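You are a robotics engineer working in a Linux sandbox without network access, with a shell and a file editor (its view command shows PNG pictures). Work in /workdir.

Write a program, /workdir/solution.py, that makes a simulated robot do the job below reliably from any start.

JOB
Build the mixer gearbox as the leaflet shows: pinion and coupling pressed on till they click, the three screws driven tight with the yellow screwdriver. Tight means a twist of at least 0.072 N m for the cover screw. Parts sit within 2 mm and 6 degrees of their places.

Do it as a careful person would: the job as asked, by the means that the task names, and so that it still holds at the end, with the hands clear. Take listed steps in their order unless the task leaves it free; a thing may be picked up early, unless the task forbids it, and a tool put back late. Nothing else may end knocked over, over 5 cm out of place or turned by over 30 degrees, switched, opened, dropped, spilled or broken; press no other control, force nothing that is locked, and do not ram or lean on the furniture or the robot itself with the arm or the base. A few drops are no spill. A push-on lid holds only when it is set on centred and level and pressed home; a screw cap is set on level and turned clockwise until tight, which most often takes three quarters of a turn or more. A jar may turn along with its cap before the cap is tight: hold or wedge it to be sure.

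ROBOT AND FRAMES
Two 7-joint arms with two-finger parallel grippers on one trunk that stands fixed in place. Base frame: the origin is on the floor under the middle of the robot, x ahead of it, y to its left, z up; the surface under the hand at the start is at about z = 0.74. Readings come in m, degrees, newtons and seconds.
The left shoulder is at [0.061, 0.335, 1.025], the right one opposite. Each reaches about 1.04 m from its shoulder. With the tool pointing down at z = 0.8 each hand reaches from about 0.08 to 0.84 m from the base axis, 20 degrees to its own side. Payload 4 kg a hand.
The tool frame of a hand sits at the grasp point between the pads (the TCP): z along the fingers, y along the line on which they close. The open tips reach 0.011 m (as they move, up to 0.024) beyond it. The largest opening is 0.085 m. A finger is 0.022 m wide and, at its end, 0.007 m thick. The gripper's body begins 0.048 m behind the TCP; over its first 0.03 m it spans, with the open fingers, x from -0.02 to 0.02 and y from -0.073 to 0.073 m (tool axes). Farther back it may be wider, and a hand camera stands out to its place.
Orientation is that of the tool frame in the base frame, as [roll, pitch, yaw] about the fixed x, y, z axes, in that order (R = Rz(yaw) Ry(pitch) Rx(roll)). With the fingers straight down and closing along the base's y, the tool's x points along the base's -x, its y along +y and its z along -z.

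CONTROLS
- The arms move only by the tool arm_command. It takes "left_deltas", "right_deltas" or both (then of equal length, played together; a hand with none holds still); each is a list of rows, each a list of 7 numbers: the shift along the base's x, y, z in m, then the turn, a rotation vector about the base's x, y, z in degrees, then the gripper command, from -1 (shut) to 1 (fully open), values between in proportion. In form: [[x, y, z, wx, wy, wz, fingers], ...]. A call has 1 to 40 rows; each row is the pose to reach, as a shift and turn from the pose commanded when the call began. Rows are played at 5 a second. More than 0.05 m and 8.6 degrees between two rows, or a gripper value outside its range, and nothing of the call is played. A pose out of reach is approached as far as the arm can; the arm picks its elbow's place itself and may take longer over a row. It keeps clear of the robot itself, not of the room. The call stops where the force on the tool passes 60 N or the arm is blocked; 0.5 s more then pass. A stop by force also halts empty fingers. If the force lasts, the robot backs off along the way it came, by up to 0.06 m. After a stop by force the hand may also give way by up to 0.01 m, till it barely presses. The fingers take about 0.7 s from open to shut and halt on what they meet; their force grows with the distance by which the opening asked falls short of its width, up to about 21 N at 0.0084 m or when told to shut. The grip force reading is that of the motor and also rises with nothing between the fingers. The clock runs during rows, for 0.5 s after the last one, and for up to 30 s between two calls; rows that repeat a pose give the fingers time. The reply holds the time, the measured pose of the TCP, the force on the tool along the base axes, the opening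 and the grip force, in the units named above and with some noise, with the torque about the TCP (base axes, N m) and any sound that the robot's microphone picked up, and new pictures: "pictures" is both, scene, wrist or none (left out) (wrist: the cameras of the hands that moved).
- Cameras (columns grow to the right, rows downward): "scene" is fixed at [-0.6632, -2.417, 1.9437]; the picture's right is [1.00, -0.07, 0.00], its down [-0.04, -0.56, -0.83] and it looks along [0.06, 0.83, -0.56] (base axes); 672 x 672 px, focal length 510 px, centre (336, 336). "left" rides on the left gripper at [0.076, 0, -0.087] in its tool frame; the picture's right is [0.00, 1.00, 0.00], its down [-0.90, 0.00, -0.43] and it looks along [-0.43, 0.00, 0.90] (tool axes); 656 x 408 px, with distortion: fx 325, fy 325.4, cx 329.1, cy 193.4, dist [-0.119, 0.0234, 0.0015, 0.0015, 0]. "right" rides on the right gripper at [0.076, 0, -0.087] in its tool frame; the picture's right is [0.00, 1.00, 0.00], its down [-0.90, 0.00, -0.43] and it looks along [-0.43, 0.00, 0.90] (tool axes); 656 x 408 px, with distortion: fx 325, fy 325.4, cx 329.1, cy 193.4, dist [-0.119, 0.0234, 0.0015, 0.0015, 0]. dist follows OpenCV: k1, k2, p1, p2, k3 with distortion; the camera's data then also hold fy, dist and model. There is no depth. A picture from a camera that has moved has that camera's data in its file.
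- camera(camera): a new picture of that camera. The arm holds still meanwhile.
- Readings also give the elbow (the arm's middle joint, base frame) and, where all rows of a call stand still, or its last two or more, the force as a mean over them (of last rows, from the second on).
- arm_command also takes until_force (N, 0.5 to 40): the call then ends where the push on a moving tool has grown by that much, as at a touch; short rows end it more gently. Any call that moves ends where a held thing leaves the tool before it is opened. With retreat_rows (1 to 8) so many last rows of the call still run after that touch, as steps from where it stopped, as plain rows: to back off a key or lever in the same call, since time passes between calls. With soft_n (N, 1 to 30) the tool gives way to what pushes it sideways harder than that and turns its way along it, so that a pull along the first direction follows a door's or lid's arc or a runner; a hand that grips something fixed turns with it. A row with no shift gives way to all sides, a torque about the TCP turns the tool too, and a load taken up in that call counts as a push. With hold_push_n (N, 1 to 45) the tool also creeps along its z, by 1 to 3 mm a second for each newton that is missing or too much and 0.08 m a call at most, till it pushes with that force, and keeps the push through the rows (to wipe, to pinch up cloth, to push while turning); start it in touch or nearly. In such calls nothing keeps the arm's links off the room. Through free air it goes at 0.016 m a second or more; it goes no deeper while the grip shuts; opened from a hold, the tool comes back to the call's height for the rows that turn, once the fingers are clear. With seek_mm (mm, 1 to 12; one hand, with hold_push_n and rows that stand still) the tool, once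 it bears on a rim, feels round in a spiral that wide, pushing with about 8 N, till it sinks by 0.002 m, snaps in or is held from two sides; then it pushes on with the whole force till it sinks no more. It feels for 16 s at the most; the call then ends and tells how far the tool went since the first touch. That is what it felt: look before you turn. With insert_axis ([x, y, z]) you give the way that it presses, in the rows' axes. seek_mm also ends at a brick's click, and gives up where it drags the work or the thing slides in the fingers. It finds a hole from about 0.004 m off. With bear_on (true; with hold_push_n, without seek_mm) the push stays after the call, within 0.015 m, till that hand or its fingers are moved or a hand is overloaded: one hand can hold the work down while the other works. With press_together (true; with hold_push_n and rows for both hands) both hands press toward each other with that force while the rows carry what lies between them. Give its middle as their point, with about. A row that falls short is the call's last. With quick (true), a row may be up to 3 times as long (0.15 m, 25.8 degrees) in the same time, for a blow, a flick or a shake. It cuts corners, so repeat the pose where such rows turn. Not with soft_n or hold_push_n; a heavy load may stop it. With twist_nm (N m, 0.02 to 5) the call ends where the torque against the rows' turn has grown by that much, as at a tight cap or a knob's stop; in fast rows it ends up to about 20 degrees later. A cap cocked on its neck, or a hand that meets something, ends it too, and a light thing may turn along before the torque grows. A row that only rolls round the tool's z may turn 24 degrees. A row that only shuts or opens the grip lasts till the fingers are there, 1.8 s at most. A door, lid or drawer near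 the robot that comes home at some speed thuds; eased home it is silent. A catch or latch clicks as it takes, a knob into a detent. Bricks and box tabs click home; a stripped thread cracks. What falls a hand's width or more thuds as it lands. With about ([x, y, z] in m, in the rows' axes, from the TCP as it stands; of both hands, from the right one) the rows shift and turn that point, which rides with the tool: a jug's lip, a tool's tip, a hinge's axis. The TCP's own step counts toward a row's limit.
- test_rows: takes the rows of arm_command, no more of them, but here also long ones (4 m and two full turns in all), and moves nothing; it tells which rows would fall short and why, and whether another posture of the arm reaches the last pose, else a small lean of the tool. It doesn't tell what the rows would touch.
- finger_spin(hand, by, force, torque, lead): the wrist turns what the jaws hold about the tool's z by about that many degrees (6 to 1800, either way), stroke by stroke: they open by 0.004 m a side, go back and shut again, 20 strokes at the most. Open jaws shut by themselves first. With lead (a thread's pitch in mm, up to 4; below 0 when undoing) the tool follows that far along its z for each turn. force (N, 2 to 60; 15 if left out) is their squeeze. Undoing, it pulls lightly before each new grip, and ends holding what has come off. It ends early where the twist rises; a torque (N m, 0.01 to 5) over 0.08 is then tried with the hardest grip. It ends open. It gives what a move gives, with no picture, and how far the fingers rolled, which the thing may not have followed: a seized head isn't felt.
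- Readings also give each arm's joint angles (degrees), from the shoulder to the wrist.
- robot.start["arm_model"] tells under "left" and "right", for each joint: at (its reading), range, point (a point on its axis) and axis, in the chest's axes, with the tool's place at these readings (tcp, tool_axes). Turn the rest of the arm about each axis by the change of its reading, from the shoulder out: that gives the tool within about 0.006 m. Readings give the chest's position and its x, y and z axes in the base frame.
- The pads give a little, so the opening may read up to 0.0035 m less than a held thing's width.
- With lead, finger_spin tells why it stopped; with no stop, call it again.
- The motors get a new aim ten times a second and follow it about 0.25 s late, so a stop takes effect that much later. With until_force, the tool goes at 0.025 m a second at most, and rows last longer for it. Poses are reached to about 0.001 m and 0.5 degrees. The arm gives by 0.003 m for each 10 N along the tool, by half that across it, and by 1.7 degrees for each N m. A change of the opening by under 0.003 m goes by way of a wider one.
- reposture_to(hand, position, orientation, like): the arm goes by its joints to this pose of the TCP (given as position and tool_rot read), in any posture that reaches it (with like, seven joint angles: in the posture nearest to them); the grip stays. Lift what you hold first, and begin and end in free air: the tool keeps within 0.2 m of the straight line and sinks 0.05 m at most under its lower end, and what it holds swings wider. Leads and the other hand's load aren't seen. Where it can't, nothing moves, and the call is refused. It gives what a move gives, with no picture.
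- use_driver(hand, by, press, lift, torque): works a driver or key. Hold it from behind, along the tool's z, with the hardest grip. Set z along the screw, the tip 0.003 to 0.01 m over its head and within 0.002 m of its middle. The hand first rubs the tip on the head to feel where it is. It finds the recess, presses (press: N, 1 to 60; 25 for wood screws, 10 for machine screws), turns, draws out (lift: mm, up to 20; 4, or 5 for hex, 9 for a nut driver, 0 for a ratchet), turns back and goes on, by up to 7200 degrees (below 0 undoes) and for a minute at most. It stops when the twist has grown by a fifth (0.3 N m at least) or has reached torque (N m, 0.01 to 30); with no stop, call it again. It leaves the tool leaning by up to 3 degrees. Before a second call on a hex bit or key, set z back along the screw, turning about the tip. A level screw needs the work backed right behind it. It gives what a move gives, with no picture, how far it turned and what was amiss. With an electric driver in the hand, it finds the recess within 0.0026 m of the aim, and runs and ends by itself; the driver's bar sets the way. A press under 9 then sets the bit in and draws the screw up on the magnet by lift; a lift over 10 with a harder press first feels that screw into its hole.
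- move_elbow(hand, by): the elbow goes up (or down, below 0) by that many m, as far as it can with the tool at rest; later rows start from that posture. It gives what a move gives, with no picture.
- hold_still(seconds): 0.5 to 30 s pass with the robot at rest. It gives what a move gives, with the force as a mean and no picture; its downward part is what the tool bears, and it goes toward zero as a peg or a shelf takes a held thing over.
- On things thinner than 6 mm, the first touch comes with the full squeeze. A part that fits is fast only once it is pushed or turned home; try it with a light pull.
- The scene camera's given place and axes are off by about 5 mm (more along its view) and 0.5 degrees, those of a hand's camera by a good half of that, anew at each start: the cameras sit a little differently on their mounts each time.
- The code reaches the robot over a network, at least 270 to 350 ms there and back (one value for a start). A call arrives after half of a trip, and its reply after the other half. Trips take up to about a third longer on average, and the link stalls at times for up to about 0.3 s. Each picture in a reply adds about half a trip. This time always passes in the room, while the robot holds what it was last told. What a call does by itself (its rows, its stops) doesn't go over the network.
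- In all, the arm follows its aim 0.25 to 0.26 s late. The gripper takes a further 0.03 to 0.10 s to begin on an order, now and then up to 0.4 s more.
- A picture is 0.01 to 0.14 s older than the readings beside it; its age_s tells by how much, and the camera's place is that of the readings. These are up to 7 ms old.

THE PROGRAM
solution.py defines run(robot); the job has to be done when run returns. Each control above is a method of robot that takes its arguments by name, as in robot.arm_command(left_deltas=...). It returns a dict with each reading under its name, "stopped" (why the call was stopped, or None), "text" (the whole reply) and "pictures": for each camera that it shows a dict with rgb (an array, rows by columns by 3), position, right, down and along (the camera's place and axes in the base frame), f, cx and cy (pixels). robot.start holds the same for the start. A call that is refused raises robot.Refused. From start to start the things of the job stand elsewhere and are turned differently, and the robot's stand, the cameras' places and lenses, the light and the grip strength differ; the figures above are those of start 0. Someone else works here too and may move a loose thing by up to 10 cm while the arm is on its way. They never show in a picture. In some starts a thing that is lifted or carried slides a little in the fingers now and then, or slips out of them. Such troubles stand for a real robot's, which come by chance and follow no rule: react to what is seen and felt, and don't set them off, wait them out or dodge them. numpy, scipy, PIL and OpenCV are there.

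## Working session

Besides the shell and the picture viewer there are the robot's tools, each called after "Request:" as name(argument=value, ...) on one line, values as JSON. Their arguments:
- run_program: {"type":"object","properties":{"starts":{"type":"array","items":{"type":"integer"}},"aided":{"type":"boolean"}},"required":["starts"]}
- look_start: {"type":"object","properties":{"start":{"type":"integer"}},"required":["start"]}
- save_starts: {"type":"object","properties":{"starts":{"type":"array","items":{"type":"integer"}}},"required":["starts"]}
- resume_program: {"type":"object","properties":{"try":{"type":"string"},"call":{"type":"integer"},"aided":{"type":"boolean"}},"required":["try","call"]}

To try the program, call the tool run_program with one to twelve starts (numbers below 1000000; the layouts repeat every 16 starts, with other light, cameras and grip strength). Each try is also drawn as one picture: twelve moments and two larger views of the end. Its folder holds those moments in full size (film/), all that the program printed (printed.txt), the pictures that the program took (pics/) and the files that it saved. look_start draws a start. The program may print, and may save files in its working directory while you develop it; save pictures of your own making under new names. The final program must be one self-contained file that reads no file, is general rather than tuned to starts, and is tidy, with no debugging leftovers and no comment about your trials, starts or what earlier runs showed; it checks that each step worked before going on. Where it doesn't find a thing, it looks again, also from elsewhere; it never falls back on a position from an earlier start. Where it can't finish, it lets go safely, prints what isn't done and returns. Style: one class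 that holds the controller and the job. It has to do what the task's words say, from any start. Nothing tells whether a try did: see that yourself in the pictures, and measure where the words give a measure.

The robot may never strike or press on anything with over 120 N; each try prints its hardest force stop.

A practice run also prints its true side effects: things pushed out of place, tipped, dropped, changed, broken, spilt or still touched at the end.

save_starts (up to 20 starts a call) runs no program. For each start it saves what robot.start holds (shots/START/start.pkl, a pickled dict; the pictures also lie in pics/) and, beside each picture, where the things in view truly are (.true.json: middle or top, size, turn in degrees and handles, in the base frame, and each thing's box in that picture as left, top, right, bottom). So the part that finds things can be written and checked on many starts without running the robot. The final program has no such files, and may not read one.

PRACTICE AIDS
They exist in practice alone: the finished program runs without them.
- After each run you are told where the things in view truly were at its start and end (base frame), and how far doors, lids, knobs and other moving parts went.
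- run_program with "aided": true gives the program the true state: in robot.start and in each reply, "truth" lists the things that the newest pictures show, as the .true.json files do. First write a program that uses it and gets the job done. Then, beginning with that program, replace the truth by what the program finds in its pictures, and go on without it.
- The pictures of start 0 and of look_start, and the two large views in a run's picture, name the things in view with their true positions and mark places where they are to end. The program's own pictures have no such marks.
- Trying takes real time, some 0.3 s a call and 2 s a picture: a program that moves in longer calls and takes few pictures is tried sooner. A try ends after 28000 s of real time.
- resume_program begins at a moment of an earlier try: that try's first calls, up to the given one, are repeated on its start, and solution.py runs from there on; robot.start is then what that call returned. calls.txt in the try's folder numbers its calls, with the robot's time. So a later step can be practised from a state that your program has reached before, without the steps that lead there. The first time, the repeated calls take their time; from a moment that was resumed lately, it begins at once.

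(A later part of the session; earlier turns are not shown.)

View /workdir/runs/002_start1/pics/000_right.png

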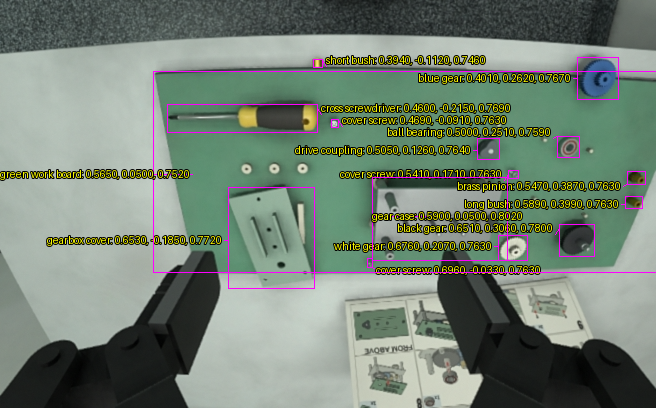

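View /workdir/runs/002_start1/pics/000_scene.png

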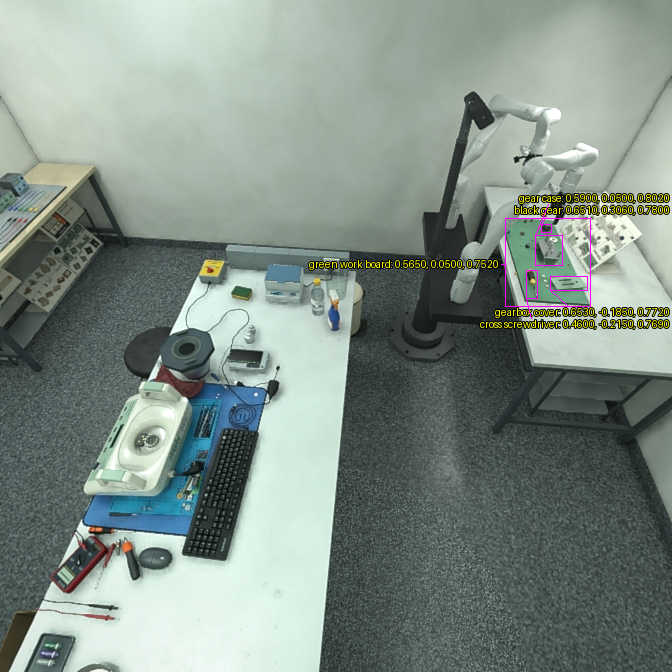

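```bash
cd /workdir; python3 -c "
import json,pickle
for s in range(16):
    T={}
    for c in ['left','right','scene']:
        for t in json.load(open(f'shots/{s}/pics/000_{c}.true.json'))['things']:
            T[(t['name'],tuple(t['centre']))]=t
    d=pickle.load(open(f'shots/{s}/start.pkl','rb'))
    print('==',s,d['left_position'],d['right_position'],d['chest position'],d['chest axes'][0])
    for k in sorted(T):
        t=T[k]; print('   ',t['name'].ljust(18),t['centre'],t['size'],t['yaw'],t['tilt'],t['foot_top_z'])
"
python3 -c "
from PIL import Image
import pickle
for half in range(2):
  W=Image.new('RGB',(656*3,408*3))
  for i in range(8):
    s=half*8+i
    d=pickle.load(open(f'/workdir/shots/{s}/start.pkl','rb'))
    W.paste(Image.fromarray(d['pictures']['right']['rgb']),(656*(i%3),408*(i//3)))
  W.save(f'/tmp/m{half}.png')
"
```

```text
== 0 [0.4436, 0.1214, 1.0461] [0.4042, -0.2195, 1.0958] [0.0002, -0.0002, 1.0248] [1.0, -0.0002, 0.0]
    ball bearing       [0.43, 0.074, 0.745] [0.028, 0.028, 0.01] -72.0 0 [0.74, 0.75]
    black gear         [0.583, 0.326, 0.78] [0.053, 0.053, 0.052] -118.0 0 [0.754, 0.805]
    blue gear          [0.468, 0.285, 0.767] [0.047, 0.047, 0.026] 115.0 0 [0.754, 0.78]
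    brass pinion       [0.568, -0.083, 0.763] [0.015, 0.015, 0.018] -55.0 0 [0.754, 0.772]
    cover screw        [0.515, 0.065, 0.763] [0.009, 0.009, 0.018] 179.0 0 [0.754, 0.772]
    cover screw        [0.76, -0.204, 0.763] [0.009, 0.009, 0.018] 28.0 0 [0.754, 0.772]
    cover screw        [0.765, -0.139, 0.763] [0.009, 0.009, 0.018] 7.0 0 [0.754, 0.772]
    cross screwdriver  [0.51, -0.265, 0.769] [0.204, 0.034, 0.031] -90.0 0 [0.754, 0.785]
    drive coupling     [0.462, 0.153, 0.764] [0.026, 0.028, 0.021] 168.0 0 [0.754, 0.775]
    gear case          [0.64, 0.0, 0.802] [0.17, 0.09, 0.096] -90.0 0 [0.754, 0.85]
    gearbox cover      [0.641, -0.235, 0.772] [0.17, 0.088, 0.016] 13.0 3 [0.76, 0.784]
    green work board   [0.615, 0.0, 0.752] [0.76, 0.33, 0.024] -90.0 0 [0.74, 0.764]
    long bush          [0.734, -0.055, 0.763] [0.013, 0.013, 0.018] -89.0 0 [0.754, 0.772]
    white gear         [0.492, 0.011, 0.763] [0.043, 0.043, 0.018] 68.0 0 [0.754, 0.771]
== 1 [0.3849, 0.2517, 1.114] [0.449, -0.0987, 1.1026] [0.0, -0.0001, 1.0249] [1.0, -0.0002, 0.0]
    ball bearing       [0.5, 0.251, 0.759] [0.028, 0.028, 0.01] 25.0 0 [0.754, 0.764]
    black gear         [0.651, 0.306, 0.78] [0.053, 0.053, 0.052] -29.0 0 [0.754, 0.805]
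    blue gear          [0.401, 0.262, 0.767] [0.047, 0.047, 0.026] -85.0 0 [0.754, 0.781]
    brass pinion       [0.547, 0.387, 0.763] [0.015, 0.015, 0.018] 38.0 0 [0.754, 0.772]
    cover screw        [0.469, -0.091, 0.763] [0.009, 0.009, 0.018] -51.0 0 [0.754, 0.772]
    cover screw        [0.541, 0.171, 0.763] [0.009, 0.009, 0.018] 23.0 0 [0.754, 0.772]
    cover screw        [0.696, -0.033, 0.763] [0.009, 0.009, 0.018] -176.0 0 [0.754, 0.772]
    cross screwdriver  [0.46, -0.215, 0.769] [0.204, 0.034, 0.031] -90.0 0 [0.754, 0.785]
    drive coupling     [0.505, 0.126, 0.764] [0.026, 0.028, 0.021] 53.0 0 [0.754, 0.775]
    gear case          [0.59, 0.05, 0.802] [0.17, 0.09, 0.096] -90.0 0 [0.754, 0.85]
    gearbox cover      [0.653, -0.185, 0.772] [0.17, 0.088, 0.016] 12.0 0 [0.764, 0.78]
    green work board   [0.565, 0.05, 0.752] [0.76, 0.33, 0.024] -90.0 0 [0.74, 0.764]
    long bush          [0.589, 0.399, 0.763] [0.013, 0.013, 0.018] -45.0 0 [0.754, 0.772]
    short bush         [0.394, -0.112, 0.746] [0.013, 0.013, 0.01] -90.0 90 [0.738, 0.754]
    white gear         [0.676, 0.207, 0.763] [0.043, 0.043, 0.018] -105.0 0 [0.754, 0.771]
== 2 [0.4229, 0.1811, 1.069] [0.4627, -0.2849, 1.0306] [0.0001, -0.0, 1.0248] [1.0, -0.0002, 0.0]
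    ball bearing       [0.646, -0.409, 0.759] [0.028, 0.028, 0.01] 47.0 0 [0.754, 0.764]
    black gear         [0.764, 0.241, 0.78] [0.053, 0.053, 0.052] 99.0 0 [0.754, 0.805]
    blue gear          [0.534, 0.143, 0.767] [0.047, 0.047, 0.026] 10.0 0 [0.754, 0.78]
    brass pinion       [0.701, 0.299, 0.763] [0.015, 0.015, 0.018] 36.0 0 [0.754, 0.772]
    cover screw        [0.53, -0.058, 0.763] [0.009, 0.009, 0.018] -170.0 0 [0.754, 0.772]
    cover screw        [0.537, -0.166, 0.763] [0.009, 0.009, 0.018] 124.0 0 [0.754, 0.772]
    cross screwdriver  [0.56, -0.315, 0.769] [0.204, 0.034, 0.031] -90.0 0 [0.754, 0.785]
    drive coupling     [0.508, -0.241, 0.764] [0.026, 0.028, 0.021] -41.0 0 [0.754, 0.775]
    gear case          [0.69, -0.05, 0.802] [0.17, 0.09, 0.096] -90.0 0 [0.754, 0.85]
    gearbox cover      [0.75, -0.277, 0.772] [0.17, 0.088, 0.016] -64.0 0 [0.764, 0.78]
    green work board   [0.665, -0.05, 0.752] [0.76, 0.33, 0.024] -90.0 0 [0.74, 0.764]
    long bush          [0.773, 0.187, 0.763] [0.013, 0.013, 0.018] 152.0 0 [0.754, 0.772]
    short bush         [0.619, -0.16, 0.759] [0.013, 0.013, 0.01] 176.0 0 [0.754, 0.763]
    white gear         [0.485, -0.02, 0.757] [0.043, 0.043, 0.018] -83.0 24 [0.739, 0.775]
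== 3 [0.436, 0.1465, 1.0806] [0.4139, -0.2005, 1.0747] [-0.0002, -0.0, 1.0248] [1.0, 0.0, 0.0]
    ball bearing       [0.504, 0.008, 0.759] [0.028, 0.028, 0.01] -103.0 0 [0.754, 0.764]
    black gear         [0.712, 0.135, 0.78] [0.053, 0.053, 0.052] 146.0 0 [0.754, 0.805]
    blue gear          [0.673, 0.049, 0.767] [0.047, 0.047, 0.026] -100.0 0 [0.754, 0.78]
    brass pinion       [0.582, 0.06, 0.763] [0.015, 0.015, 0.018] 18.0 0 [0.754, 0.772]
    cover screw        [0.459, -0.092, 0.763] [0.009, 0.009, 0.018] -96.0 0 [0.754, 0.772]
    cover screw        [0.46, -0.063, 0.763] [0.009, 0.009, 0.018] -30.0 0 [0.754, 0.772]
    cover screw        [0.747, -0.081, 0.763] [0.009, 0.009, 0.018] 31.0 0 [0.754, 0.772]
    cross screwdriver  [0.51, -0.365, 0.769] [0.204, 0.034, 0.031] -90.0 0 [0.754, 0.785]
    drive coupling     [0.743, -0.124, 0.764] [0.026, 0.028, 0.021] -164.0 0 [0.754, 0.775]
    gear case          [0.64, -0.1, 0.802] [0.17, 0.09, 0.096] -90.0 0 [0.754, 0.85]
    gearbox cover      [0.702, -0.343, 0.772] [0.17, 0.088, 0.016] -117.0 0 [0.764, 0.78]
    green work board   [0.615, -0.1, 0.752] [0.76, 0.33, 0.024] -90.0 0 [0.74, 0.764]
    long bush          [0.571, 0.011, 0.763] [0.013, 0.013, 0.018] -99.0 0 [0.754, 0.772]
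    short bush         [0.533, 0.226, 0.759] [0.013, 0.013, 0.01] -168.0 0 [0.754, 0.763]
    white gear         [0.504, 0.177, 0.763] [0.043, 0.043, 0.018] 28.0 0 [0.754, 0.771]
== 4 [0.4412, 0.1291, 1.1043] [0.4819, -0.2509, 1.0408] [0.0, -0.0002, 1.0249] [1.0, -0.0002, 0.0]
    ball bearing       [0.725, -0.026, 0.759] [0.028, 0.028, 0.01] -150.0 0 [0.754, 0.764]
    black gear         [0.522, 0.316, 0.78] [0.053, 0.053, 0.052] 36.0 0 [0.754, 0.805]
    blue gear          [0.431, 0.102, 0.767] [0.047, 0.047, 0.026] -128.0 0 [0.754, 0.78]
    brass pinion       [0.605, 0.319, 0.763] [0.015, 0.015, 0.018] 179.0 0 [0.754, 0.772]
    cover screw        [0.39, -0.082, 0.743] [0.009, 0.009, 0.018] -84.0 80 [0.736, 0.751]
    cover screw        [0.504, -0.146, 0.763] [0.009, 0.009, 0.018] 178.0 0 [0.754, 0.772]
    cover screw        [0.714, -0.152, 0.763] [0.009, 0.009, 0.018] 91.0 0 [0.754, 0.772]
    cross screwdriver  [0.46, -0.265, 0.769] [0.204, 0.034, 0.031] -90.0 0 [0.754, 0.785]
    drive coupling     [0.365, 0.048, 0.75] [0.026, 0.028, 0.021] -104.0 90 [0.731, 0.768]
    gear case          [0.59, 0.0, 0.802] [0.17, 0.09, 0.096] -90.0 0 [0.754, 0.85]
    gearbox cover      [0.625, -0.23, 0.772] [0.17, 0.088, 0.016] -90.0 0 [0.764, 0.78]
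    green work board   [0.565, 0.0, 0.752] [0.76, 0.33, 0.024] -90.0 0 [0.74, 0.764]
    long bush          [0.598, -0.113, 0.763] [0.013, 0.013, 0.018] 37.0 0 [0.754, 0.772]
    short bush         [0.405, -0.194, 0.759] [0.013, 0.013, 0.01] 102.0 0 [0.754, 0.763]
    white gear         [0.713, 0.274, 0.763] [0.043, 0.043, 0.018] -152.0 0 [0.754, 0.771]
== 5 [0.4509, 0.09, 1.0578] [0.4981, -0.3805, 1.0434] [-0.0001, -0.0001, 1.0247] [1.0, 0.0, 0.0]
    ball bearing       [0.701, -0.133, 0.759] [0.028, 0.028, 0.01] 149.0 0 [0.754, 0.764]
    black gear         [0.418, 0.275, 0.78] [0.053, 0.053, 0.052] -145.0 0 [0.754, 0.805]
    blue gear          [0.71, 0.13, 0.767] [0.047, 0.047, 0.026] 62.0 0 [0.754, 0.78]
    brass pinion       [0.639, 0.356, 0.763] [0.015, 0.015, 0.018] 47.0 0 [0.754, 0.772]
    cover screw        [0.425, -0.178, 0.763] [0.009, 0.009, 0.018] 116.0 0 [0.754, 0.772]
    cover screw        [0.471, -0.075, 0.763] [0.009, 0.009, 0.018] -6.0 0 [0.754, 0.772]
    cover screw        [0.581, -0.113, 0.763] [0.009, 0.009, 0.018] -138.0 0 [0.754, 0.772]
    cross screwdriver  [0.46, -0.265, 0.769] [0.204, 0.034, 0.031] -90.0 0 [0.754, 0.785]
    drive coupling     [0.376, -0.144, 0.75] [0.026, 0.028, 0.021] 86.0 90 [0.731, 0.768]
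    gear case          [0.59, 0.0, 0.802] [0.17, 0.09, 0.096] -90.0 0 [0.754, 0.85]
    gearbox cover      [0.619, -0.275, 0.772] [0.17, 0.088, 0.016] -86.0 0 [0.764, 0.78]
    green work board   [0.565, 0.0, 0.752] [0.76, 0.33, 0.024] -90.0 0 [0.74, 0.764]
    long bush          [0.419, -0.225, 0.763] [0.013, 0.013, 0.018] -41.0 0 [0.754, 0.772]
    short bush         [0.688, 0.03, 0.759] [0.013, 0.013, 0.01] -77.0 0 [0.754, 0.763]
    white gear         [0.394, 0.08, 0.76] [0.043, 0.043, 0.018] 159.0 40 [0.736, 0.784]
== 6 [0.4299, 0.1634, 1.1141] [0.4783, -0.2585, 1.0782] [-0.0, -0.0001, 1.0248] [1.0, -0.0002, 0.0]
    ball bearing       [0.519, 0.002, 0.759] [0.028, 0.028, 0.01] 5.0 0 [0.754, 0.764]
    black gear         [0.79, -0.119, 0.78] [0.053, 0.053, 0.052] -168.0 0 [0.754, 0.805]
    blue gear          [0.736, 0.042, 0.767] [0.047, 0.047, 0.026] 178.0 0 [0.754, 0.78]
    brass pinion       [0.586, -0.053, 0.763] [0.015, 0.015, 0.018] 71.0 0 [0.754, 0.772]
    cover screw        [0.496, -0.145, 0.749] [0.009, 0.009, 0.018] 26.0 0 [0.74, 0.758]
    cover screw        [0.539, -0.102, 0.763] [0.009, 0.009, 0.018] 33.0 0 [0.754, 0.772]
    cover screw        [0.701, -0.216, 0.763] [0.009, 0.009, 0.018] -162.0 0 [0.754, 0.772]
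    cross screwdriver  [0.56, -0.365, 0.769] [0.204, 0.034, 0.031] -90.0 0 [0.754, 0.785]
    drive coupling     [0.504, -0.304, 0.764] [0.026, 0.028, 0.021] 158.0 0 [0.754, 0.775]
    gear case          [0.69, -0.1, 0.802] [0.17, 0.09, 0.096] -90.0 0 [0.754, 0.85]
    gearbox cover      [0.753, -0.379, 0.771] [0.17, 0.088, 0.016] 13.0 9 [0.754, 0.789]
    green work board   [0.665, -0.1, 0.752] [0.76, 0.33, 0.024] -90.0 0 [0.74, 0.764]
    long bush          [0.489, 0.094, 0.746] [0.013, 0.013, 0.018] 90.0 90 [0.738, 0.754]
    short bush         [0.815, 0.023, 0.759] [0.013, 0.013, 0.01] 70.0 0 [0.754, 0.763]
    white gear         [0.561, 0.143, 0.763] [0.043, 0.043, 0.018] -111.0 0 [0.754, 0.771]
== 7 [0.4929, 0.2287, 1.0507] [0.4421, -0.1257, 1.0771] [0.0001, 0.0002, 1.0249] [1.0, -0.0002, 0.0]
    ball bearing       [0.408, -0.004, 0.759] [0.028, 0.028, 0.01] -112.0 0 [0.754, 0.764]
    black gear         [0.703, 0.271, 0.78] [0.053, 0.053, 0.052] 65.0 0 [0.754, 0.805]
    blue gear          [0.383, 0.261, 0.754] [0.047, 0.047, 0.026] 110.0 13 [0.734, 0.774]
    brass pinion       [0.506, 0.213, 0.763] [0.015, 0.015, 0.018] 38.0 0 [0.754, 0.772]
    cover screw        [0.376, 0.034, 0.749] [0.009, 0.009, 0.018] 110.0 0 [0.74, 0.758]
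    cover screw        [0.498, -0.16, 0.763] [0.009, 0.009, 0.018] -105.0 0 [0.754, 0.772]
    cover screw        [0.54, -0.013, 0.763] [0.009, 0.009, 0.018] -168.0 0 [0.754, 0.772]
    cross screwdriver  [0.46, -0.165, 0.769] [0.204, 0.034, 0.031] -90.0 0 [0.754, 0.785]
    drive coupling     [0.7, -0.028, 0.764] [0.026, 0.028, 0.021] 0.0 0 [0.754, 0.775]
    gear case          [0.59, 0.1, 0.802] [0.17, 0.09, 0.096] -90.0 0 [0.754, 0.85]
    gearbox cover      [0.625, -0.13, 0.772] [0.17, 0.088, 0.016] -90.0 0 [0.764, 0.78]
    green work board   [0.565, 0.1, 0.752] [0.76, 0.33, 0.024] -90.0 0 [0.74, 0.764]
    long bush          [0.691, -0.077, 0.763] [0.013, 0.013, 0.018] 162.0 0 [0.754, 0.772]
    short bush         [0.575, 0.299, 0.759] [0.013, 0.013, 0.01] 154.0 0 [0.754, 0.763]
    white gear         [0.463, 0.122, 0.763] [0.043, 0.043, 0.018] -162.0 0 [0.754, 0.771]
== 8 [0.4532, 0.0789, 1.0486] [0.4442, -0.3132, 1.1076] [0.0001, -0.0, 1.0247] [1.0, -0.0002, 0.0]
    ball bearing       [0.45, -0.21, 0.759] [0.028, 0.028, 0.01] 92.0 0 [0.754, 0.764]
    black gear         [0.275, 0.14, 0.765] [0.053, 0.053, 0.052] 19.0 51 [0.723, 0.806]
    blue gear          [0.59, 0.177, 0.767] [0.047, 0.047, 0.026] -63.0 0 [0.754, 0.78]
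    brass pinion       [0.552, 0.114, 0.763] [0.015, 0.015, 0.018] 70.0 0 [0.754, 0.772]
    cover screw        [0.302, -0.061, 0.763] [0.009, 0.009, 0.018] -112.0 0 [0.754, 0.772]
    cover screw        [0.32, -0.137, 0.763] [0.009, 0.009, 0.018] -167.0 0 [0.754, 0.772]
    cover screw        [0.584, -0.12, 0.763] [0.009, 0.009, 0.018] -169.0 0 [0.754, 0.772]
    cross screwdriver  [0.36, -0.315, 0.769] [0.204, 0.034, 0.031] -90.0 0 [0.754, 0.785]
    drive coupling     [0.454, 0.068, 0.764] [0.026, 0.028, 0.021] -79.0 0 [0.754, 0.775]
    gear case          [0.49, -0.05, 0.802] [0.17, 0.09, 0.096] -90.0 0 [0.754, 0.85]
    gearbox cover      [0.512, -0.238, 0.772] [0.17, 0.088, 0.016] 32.0 0 [0.764, 0.78]
    green work board   [0.465, -0.05, 0.752] [0.76, 0.33, 0.024] -90.0 0 [0.74, 0.764]
    leaflet            [0.795, -0.095, 0.873] [0.42, 0.193, 0.265] -101.0 0 [0.74, 1.005]
    long bush          [0.618, -0.084, 0.763] [0.013, 0.013, 0.018] -145.0 0 [0.754, 0.772]
    short bush         [0.399, -0.047, 0.759] [0.013, 0.013, 0.01] -179.0 0 [0.754, 0.763]
    white gear         [0.282, 0.004, 0.756] [0.043, 0.043, 0.018] -164.0 22 [0.738, 0.774]
== 9 [0.4345, 0.1502, 1.1178] [0.4152, -0.1977, 1.1294] [-0.0, 0.0, 1.0249] [1.0, -0.0002, 0.0]
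    ball bearing       [0.65, 0.209, 0.759] [0.028, 0.028, 0.01] 30.0 0 [0.754, 0.764]
    black gear         [0.605, 0.129, 0.78] [0.053, 0.053, 0.052] 168.0 0 [0.754, 0.805]
    blue gear          [0.371, 0.277, 0.767] [0.047, 0.047, 0.026] -10.0 0 [0.754, 0.78]
    brass pinion       [0.365, 0.108, 0.763] [0.015, 0.015, 0.018] 171.0 0 [0.754, 0.772]
    cover screw        [0.347, -0.179, 0.749] [0.009, 0.009, 0.018] -145.0 0 [0.74, 0.758]
    cover screw        [0.387, -0.081, 0.763] [0.009, 0.009, 0.018] -45.0 0 [0.754, 0.772]
    cover screw        [0.411, -0.054, 0.763] [0.009, 0.009, 0.018] -65.0 0 [0.754, 0.772]
    cross screwdriver  [0.41, -0.265, 0.769] [0.204, 0.034, 0.031] -90.0 0 [0.754, 0.785]
    drive coupling     [0.453, -0.236, 0.764] [0.026, 0.028, 0.021] -179.0 0 [0.754, 0.775]
    gear case          [0.54, 0.0, 0.802] [0.17, 0.09, 0.096] -90.0 0 [0.754, 0.85]
    gearbox cover      [0.601, -0.215, 0.769] [0.17, 0.088, 0.016] 175.0 8 [0.754, 0.784]
    green work board   [0.515, 0.0, 0.752] [0.76, 0.33, 0.024] -90.0 0 [0.74, 0.764]
    long bush          [0.503, 0.323, 0.763] [0.013, 0.013, 0.018] 59.0 0 [0.754, 0.772]
    short bush         [0.463, 0.09, 0.759] [0.013, 0.013, 0.01] 171.0 0 [0.754, 0.763]
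    white gear         [0.333, 0.01, 0.756] [0.043, 0.043, 0.018] 16.0 23 [0.738, 0.774]
== 10 [0.4942, 0.2252, 1.0594] [0.4376, -0.1416, 1.0977] [-0.0001, -0.0002, 1.0249] [1.0, -0.0002, 0.0]
    ball bearing       [0.464, 0.173, 0.759] [0.028, 0.028, 0.01] -168.0 0 [0.754, 0.764]
    black gear         [0.454, 0.33, 0.78] [0.053, 0.053, 0.052] 77.0 0 [0.754, 0.805]
    blue gear          [0.357, 0.295, 0.767] [0.047, 0.047, 0.026] -103.0 0 [0.754, 0.78]
    brass pinion       [0.575, 0.043, 0.763] [0.015, 0.015, 0.018] -21.0 0 [0.754, 0.772]
    cover screw        [0.338, -0.085, 0.763] [0.009, 0.009, 0.018] -85.0 0 [0.754, 0.772]
    cover screw        [0.357, 0.048, 0.763] [0.009, 0.009, 0.018] 77.0 0 [0.754, 0.772]
    cover screw        [0.389, 0.061, 0.763] [0.009, 0.009, 0.018] -51.0 0 [0.754, 0.772]
    cross screwdriver  [0.36, -0.215, 0.769] [0.204, 0.034, 0.031] -90.0 0 [0.754, 0.785]
    drive coupling     [0.406, -0.201, 0.764] [0.026, 0.028, 0.021] -94.0 0 [0.754, 0.775]
    gear case          [0.49, 0.05, 0.802] [0.17, 0.09, 0.096] -90.0 0 [0.754, 0.85]
    gearbox cover      [0.565, -0.262, 0.768] [0.17, 0.088, 0.016] -96.0 5 [0.752, 0.785]
    green work board   [0.465, 0.05, 0.752] [0.76, 0.33, 0.024] -90.0 0 [0.74, 0.764]
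    leaflet            [0.767, 0.082, 0.873] [0.42, 0.193, 0.265] -96.0 0 [0.74, 1.005]
    long bush          [0.559, 0.143, 0.763] [0.013, 0.013, 0.018] -131.0 0 [0.754, 0.772]
    short bush         [0.552, -0.076, 0.759] [0.013, 0.013, 0.01] 63.0 0 [0.754, 0.763]
    white gear         [0.355, 0.2, 0.763] [0.043, 0.043, 0.018] -180.0 0 [0.754, 0.771]
== 11 [0.4978, 0.2182, 1.0616] [0.4949, -0.2247, 1.0664] [-0.0, 0.0001, 1.0248] [1.0, -0.0002, 0.0]
    ball bearing       [0.46, -0.231, 0.759] [0.028, 0.028, 0.01] 80.0 0 [0.754, 0.764]
    black gear         [0.63, 0.242, 0.78] [0.053, 0.053, 0.052] -70.0 0 [0.754, 0.805]
    blue gear          [0.74, 0.202, 0.767] [0.047, 0.047, 0.026] 88.0 0 [0.754, 0.78]
    brass pinion       [0.671, 0.141, 0.763] [0.015, 0.015, 0.018] 129.0 0 [0.754, 0.772]
    cover screw        [0.442, 0.061, 0.749] [0.009, 0.009, 0.018] -44.0 0 [0.74, 0.758]
    cover screw        [0.559, -0.347, 0.763] [0.009, 0.009, 0.018] 51.0 0 [0.754, 0.772]
    cross screwdriver  [0.51, -0.315, 0.769] [0.204, 0.034, 0.031] -90.0 0 [0.754, 0.785]
    drive coupling     [0.497, -0.027, 0.764] [0.026, 0.028, 0.021] -163.0 0 [0.754, 0.775]
    gear case          [0.64, -0.05, 0.802] [0.17, 0.09, 0.096] -90.0 0 [0.754, 0.85]
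    gearbox cover      [0.697, -0.306, 0.772] [0.17, 0.088, 0.016] -34.0 0 [0.764, 0.78]
    green work board   [0.615, -0.05, 0.752] [0.76, 0.33, 0.024] -90.0 0 [0.74, 0.764]
    long bush          [0.539, 0.263, 0.763] [0.013, 0.013, 0.018] 78.0 0 [0.754, 0.772]
    short bush         [0.558, 0.18, 0.759] [0.013, 0.013, 0.01] -111.0 0 [0.754, 0.763]
    white gear         [0.473, 0.216, 0.763] [0.043, 0.043, 0.018] 149.0 0 [0.754, 0.771]
== 12 [0.4776, 0.2588, 1.0692] [0.4248, -0.1762, 1.1331] [0.0001, -0.0002, 1.0248] [1.0, -0.0002, 0.0]
    ball bearing       [0.552, 0.149, 0.759] [0.028, 0.028, 0.01] 35.0 0 [0.754, 0.764]
    black gear         [0.656, 0.097, 0.78] [0.053, 0.053, 0.052] 146.0 0 [0.754, 0.805]
    blue gear          [0.537, 0.273, 0.767] [0.047, 0.047, 0.026] -59.0 0 [0.754, 0.78]
    brass pinion       [0.438, 0.024, 0.747] [0.015, 0.015, 0.018] -95.0 95 [0.736, 0.759]
    cover screw        [0.436, -0.056, 0.749] [0.009, 0.009, 0.018] -57.0 0 [0.74, 0.758]
    cover screw        [0.719, -0.097, 0.763] [0.009, 0.009, 0.018] -68.0 0 [0.754, 0.772]
    cover screw        [0.754, -0.004, 0.763] [0.009, 0.009, 0.018] 123.0 0 [0.754, 0.772]
    cross screwdriver  [0.51, -0.315, 0.769] [0.204, 0.034, 0.031] -90.0 0 [0.754, 0.785]
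    drive coupling     [0.479, -0.039, 0.764] [0.026, 0.028, 0.021] -110.0 0 [0.754, 0.775]
    gear case          [0.64, -0.05, 0.802] [0.17, 0.09, 0.096] -90.0 0 [0.754, 0.85]
    gearbox cover      [0.709, -0.351, 0.77] [0.17, 0.088, 0.016] -102.0 5 [0.753, 0.786]
    green work board   [0.615, -0.05, 0.752] [0.76, 0.33, 0.024] -90.0 0 [0.74, 0.764]
    long bush          [0.567, 0.193, 0.763] [0.013, 0.013, 0.018] -39.0 0 [0.754, 0.772]
    short bush         [0.623, -0.196, 0.759] [0.013, 0.013, 0.01] -26.0 0 [0.754, 0.763]
    white gear         [0.665, 0.289, 0.763] [0.043, 0.043, 0.018] 54.0 0 [0.754, 0.771]
== 13 [0.4437, 0.1207, 1.1211] [0.5028, -0.2058, 1.0394] [0.0, 0.0001, 1.0247] [1.0, -0.0002, 0.0]
    ball bearing       [0.405, -0.08, 0.759] [0.028, 0.028, 0.01] 117.0 0 [0.754, 0.764]
    black gear         [0.49, 0.235, 0.78] [0.053, 0.053, 0.052] 20.0 0 [0.754, 0.805]
    blue gear          [0.555, 0.097, 0.767] [0.047, 0.047, 0.026] -95.0 0 [0.754, 0.78]
    brass pinion       [0.716, -0.01, 0.763] [0.015, 0.015, 0.018] -41.0 0 [0.754, 0.772]
    cover screw        [0.502, -0.393, 0.763] [0.009, 0.009, 0.018] 146.0 0 [0.754, 0.772]
    cover screw        [0.686, -0.035, 0.763] [0.009, 0.009, 0.018] 57.0 0 [0.754, 0.772]
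    cover screw        [0.696, -0.178, 0.763] [0.009, 0.009, 0.018] -41.0 0 [0.754, 0.772]
    cross screwdriver  [0.46, -0.365, 0.769] [0.204, 0.034, 0.031] -90.0 0 [0.754, 0.785]
    drive coupling     [0.409, -0.203, 0.764] [0.026, 0.028, 0.021] 40.0 0 [0.754, 0.775]
    gear case          [0.59, -0.1, 0.802] [0.17, 0.09, 0.096] -90.0 0 [0.754, 0.85]
    gearbox cover      [0.619, -0.345, 0.772] [0.17, 0.088, 0.016] -84.0 0 [0.764, 0.78]
    green work board   [0.565, -0.1, 0.752] [0.76, 0.33, 0.024] -90.0 0 [0.74, 0.764]
    leaflet            [0.858, -0.157, 0.873] [0.42, 0.193, 0.265] -87.0 0 [0.74, 1.005]
    long bush          [0.554, 0.226, 0.763] [0.013, 0.013, 0.018] -113.0 0 [0.754, 0.772]
    short bush         [0.643, 0.226, 0.759] [0.013, 0.013, 0.01] 170.0 0 [0.754, 0.763]
    white gear         [0.41, 0.094, 0.763] [0.043, 0.043, 0.018] 37.0 0 [0.754, 0.771]
== 14 [0.4218, 0.183, 1.1062] [0.439, -0.1372, 1.0934] [-0.0001, 0.0, 1.0247] [1.0, -0.0002, 0.0]
    ball bearing       [0.569, -0.122, 0.759] [0.028, 0.028, 0.01] 134.0 0 [0.754, 0.764]
    black gear         [0.508, 0.176, 0.78] [0.053, 0.053, 0.052] -12.0 0 [0.754, 0.805]
    blue gear          [0.798, 0.021, 0.767] [0.047, 0.047, 0.026] 97.0 0 [0.754, 0.78]
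    brass pinion       [0.665, 0.255, 0.763] [0.015, 0.015, 0.018] -29.0 0 [0.754, 0.772]
    cover screw        [0.505, -0.127, 0.763] [0.009, 0.009, 0.018] -57.0 0 [0.754, 0.772]
    cover screw        [0.52, -0.025, 0.763] [0.009, 0.009, 0.018] -35.0 0 [0.754, 0.772]
    cover screw        [0.617, 0.035, 0.763] [0.009, 0.009, 0.018] -169.0 0 [0.754, 0.772]
    cross screwdriver  [0.56, -0.265, 0.769] [0.204, 0.034, 0.031] -90.0 0 [0.754, 0.785]
    drive coupling     [0.504, 0.077, 0.764] [0.026, 0.028, 0.021] -179.0 0 [0.754, 0.775]
    gear case          [0.69, 0.0, 0.802] [0.17, 0.09, 0.096] -90.0 0 [0.754, 0.85]
    gearbox cover      [0.725, -0.23, 0.772] [0.17, 0.088, 0.016] -90.0 0 [0.764, 0.78]
    green work board   [0.665, 0.0, 0.752] [0.76, 0.33, 0.024] -90.0 0 [0.74, 0.764]
    long bush          [0.609, 0.146, 0.763] [0.013, 0.013, 0.018] -167.0 0 [0.754, 0.772]
    short bush         [0.627, 0.324, 0.759] [0.013, 0.013, 0.01] 8.0 0 [0.754, 0.763]
    white gear         [0.783, 0.253, 0.763] [0.043, 0.043, 0.018] -107.0 0 [0.754, 0.771]
== 15 [0.4492, 0.0981, 1.1191] [0.4657, -0.2803, 1.0594] [0.0001, 0.0, 1.0249] [1.0, -0.0002, 0.0]
    ball bearing       [0.603, 0.006, 0.759] [0.028, 0.028, 0.01] 37.0 0 [0.754, 0.764]
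    black gear         [0.521, -0.003, 0.78] [0.053, 0.053, 0.052] 124.0 0 [0.754, 0.805]
    blue gear          [0.515, 0.088, 0.767] [0.047, 0.047, 0.026] -155.0 0 [0.754, 0.78]
    brass pinion       [0.593, -0.218, 0.763] [0.015, 0.015, 0.018] -131.0 0 [0.754, 0.772]
    cover screw        [0.675, 0.016, 0.763] [0.009, 0.009, 0.018] 133.0 0 [0.754, 0.772]
    cover screw        [0.749, -0.213, 0.763] [0.009, 0.009, 0.018] 143.0 0 [0.754, 0.772]
    cover screw        [0.811, -0.367, 0.763] [0.009, 0.009, 0.018] -14.0 0 [0.754, 0.772]
    cross screwdriver  [0.56, -0.365, 0.769] [0.204, 0.034, 0.031] -90.0 0 [0.754, 0.785]
    drive coupling     [0.793, -0.03, 0.764] [0.026, 0.028, 0.021] 42.0 0 [0.754, 0.775]
    gear case          [0.69, -0.1, 0.802] [0.17, 0.09, 0.096] -90.0 0 [0.754, 0.85]
    gearbox cover      [0.725, -0.33, 0.772] [0.17, 0.088, 0.016] -90.0 0 [0.764, 0.78]
    green work board   [0.665, -0.1, 0.752] [0.76, 0.33, 0.024] -90.0 0 [0.74, 0.764]
    long bush          [0.718, 0.219, 0.763] [0.013, 0.013, 0.018] 140.0 0 [0.754, 0.772]
    short bush         [0.6, 0.092, 0.759] [0.013, 0.013, 0.01] -137.0 0 [0.754, 0.763]
    white gear         [0.65, 0.109, 0.763] [0.043, 0.043, 0.018] -109.0 0 [0.754, 0.771]
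```

View /tmp/m0.png

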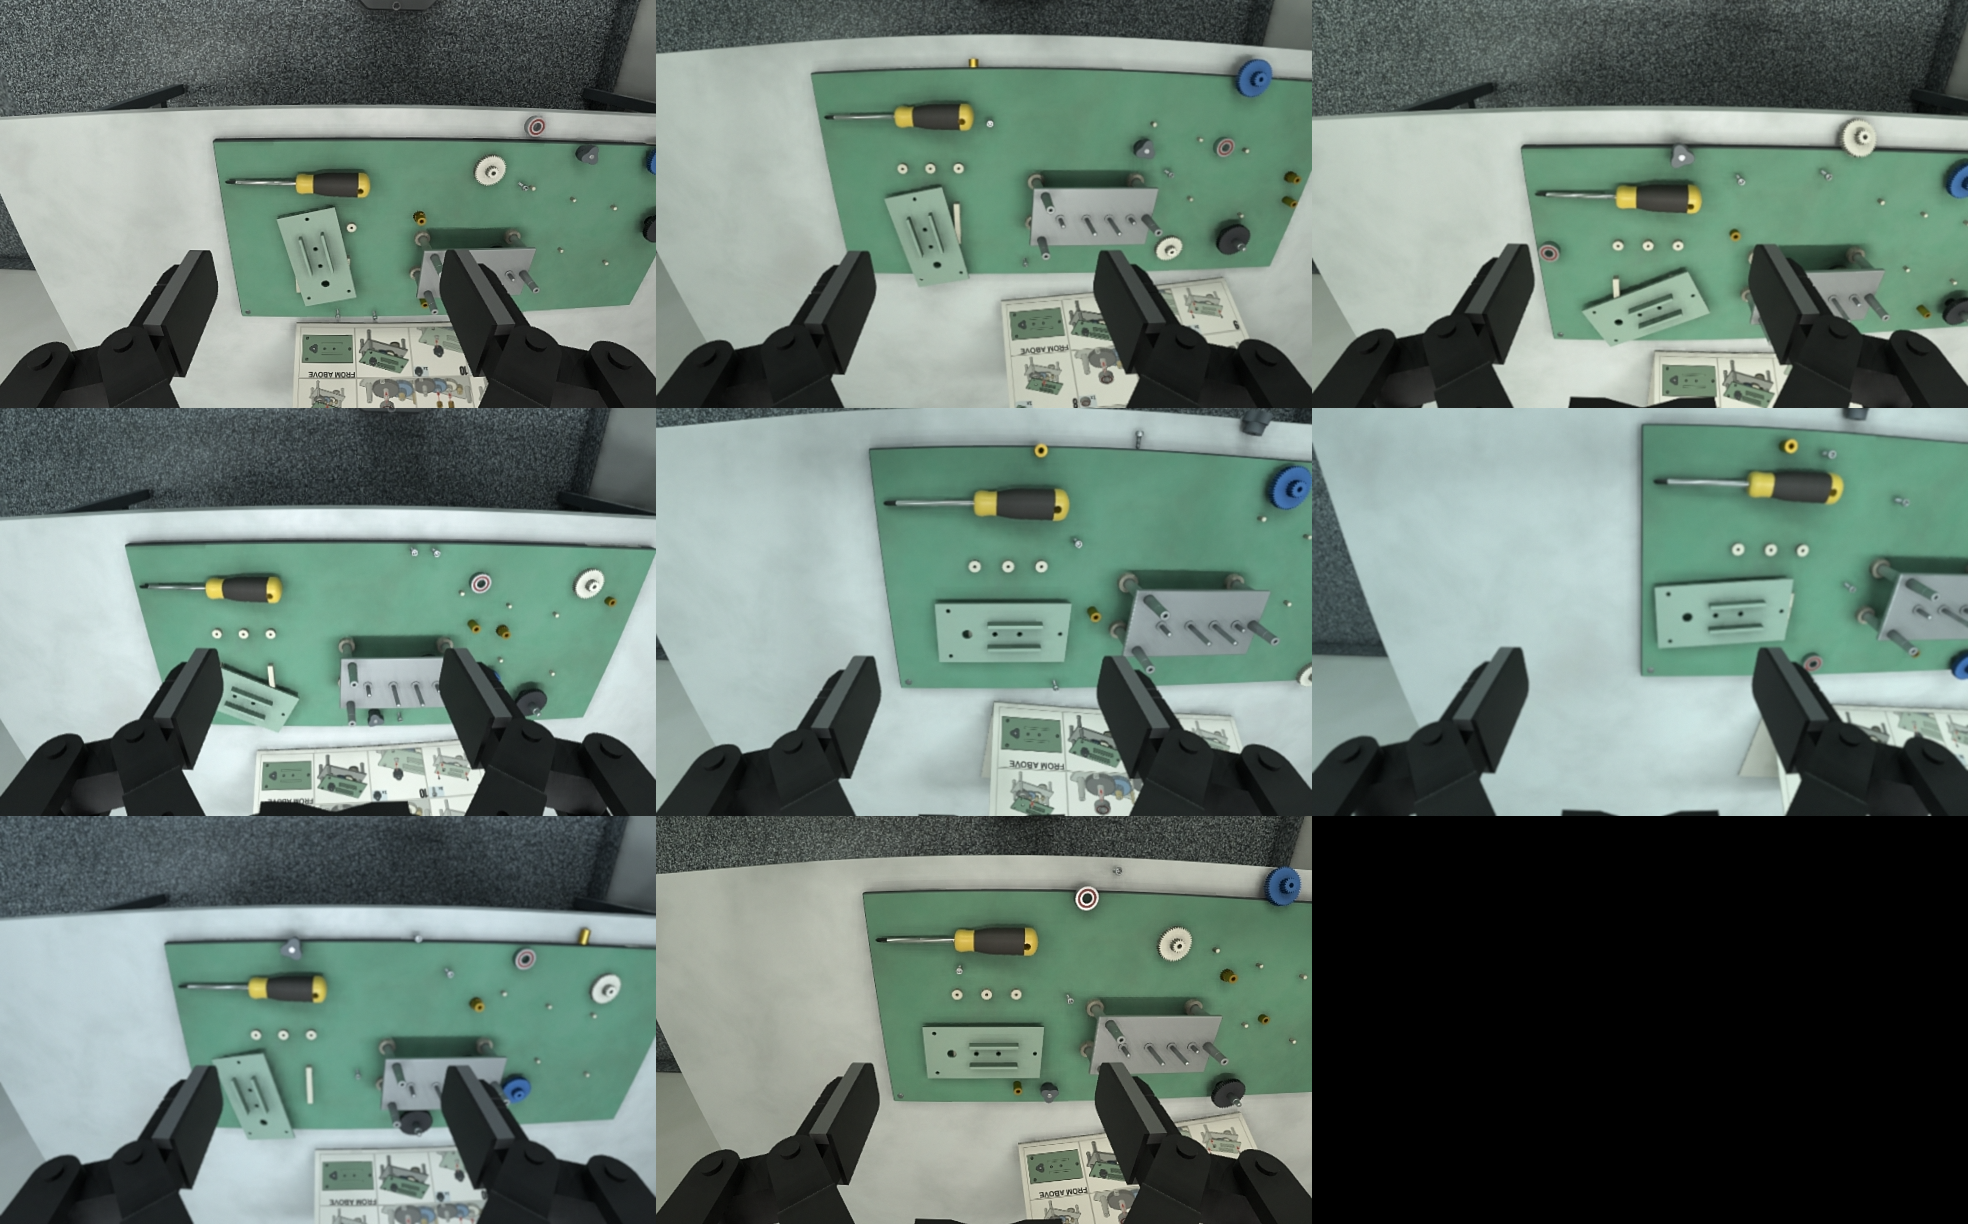

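View /tmp/m1.png

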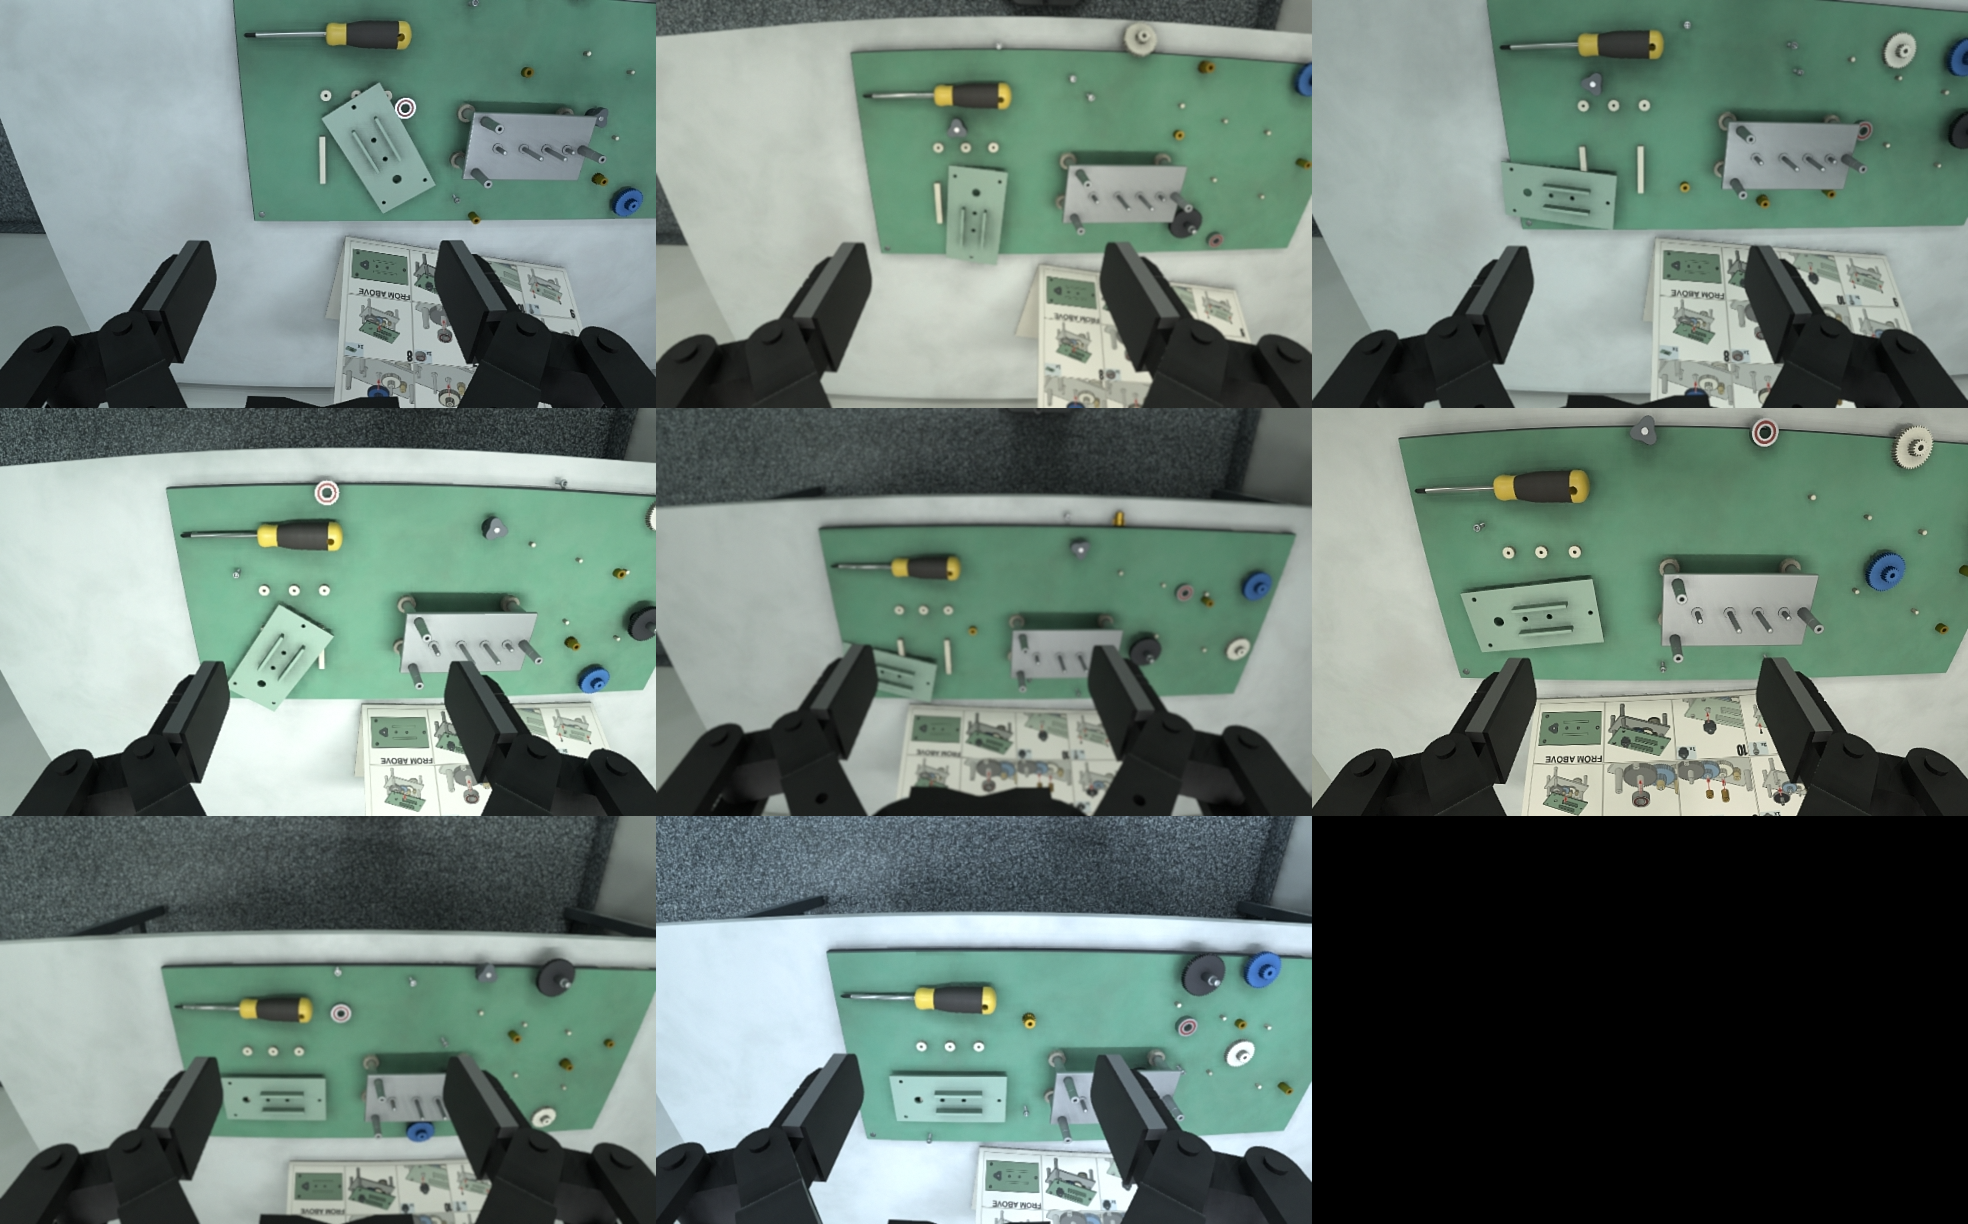

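```bash
cd /workdir; cat > solution.py <<'EOF'
import numpy as np, os, sys
from scipy.spatial.transform import Rotation as Rot
DOWN=np.diag([-1.,1,-1])
class B:
    def __init__(s,robot):
        s.r=robot; s.last=robot.start; s.g={'left':1,'right':1}
    def pose(s,h):
        return np.array(s.last[h+'_position']),Rot.from_euler('xyz',s.last[h+'_tool_rot'],degrees=True).as_matrix()
    def move(s,h,p,R,g=None,**k):
        p0,R0=s.pose(h)
        if g is not None: s.g[h]=g
        d=np.array(p)-p0; w=Rot.from_matrix(R@R0.T).as_rotvec(degrees=True)
        n=int(max(np.linalg.norm(d)/0.04,np.linalg.norm(w)/8))+1
        rows=[list(d*(i+1)/n)+list(w*(i+1)/n)+[s.g[h]] for i in range(n)]
        rows+=rows[-1:]*2
        s.last=s.r.arm_command(**{h+'_deltas':rows},**k)
        print(s.last['text'])
        return s.last
    def look(s,h,target,dist,R):
        al=R@np.array([-0.43,0,0.9]); dn=R@np.array([-0.9,0,-0.43])
        cam=np.array(target)-dist*(al-0.15*dn)
        return s.move(h,cam-R@np.array([0.076,0,-0.087]),R,pictures='wrist')
def run(robot):
    print(os.getcwd(),sys.version,os.listdir('.'),os.path.exists('/workdir/shots'),[a for a in dir(robot) if not a.startswith('_')])
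    b=B(robot)
    b.move('left',[0.35,0.45,1.1],DOWN)
    c=np.array([0.795,-0.095,0.873]); Z=Rot.from_euler('z',-11,degrees=True).as_matrix()
    R=Z@Rot.from_euler('y',-33,degrees=True).as_matrix()@DOWN
    up=Z@np.array([0.45,0,0.89]); lf=Z@np.array([0,1,0]); c=c-Z@np.array([0.03,0,0])
    b.look('right',c,0.30,R)
    for v in (0.1,0.0,-0.08):
        for u in (-0.13,0,0.13):
            b.look('right',c+v*up+u*lf,0.17,R)
    b.move('right',[0.5,-0.05,1.05],DOWN)
    b.look('right',[0.49,-0.05,0.83],0.2,DOWN)
    b.look('right',[0.49,-0.05,0.83],0.17,Rot.from_euler('y',25,degrees=True).as_matrix()@DOWN)
    b.look('right',[0.49,-0.05,0.82],0.22,Rot.from_euler('y',-35,degrees=True).as_matrix()@DOWN)
EOF
```

```text
(no output)
```

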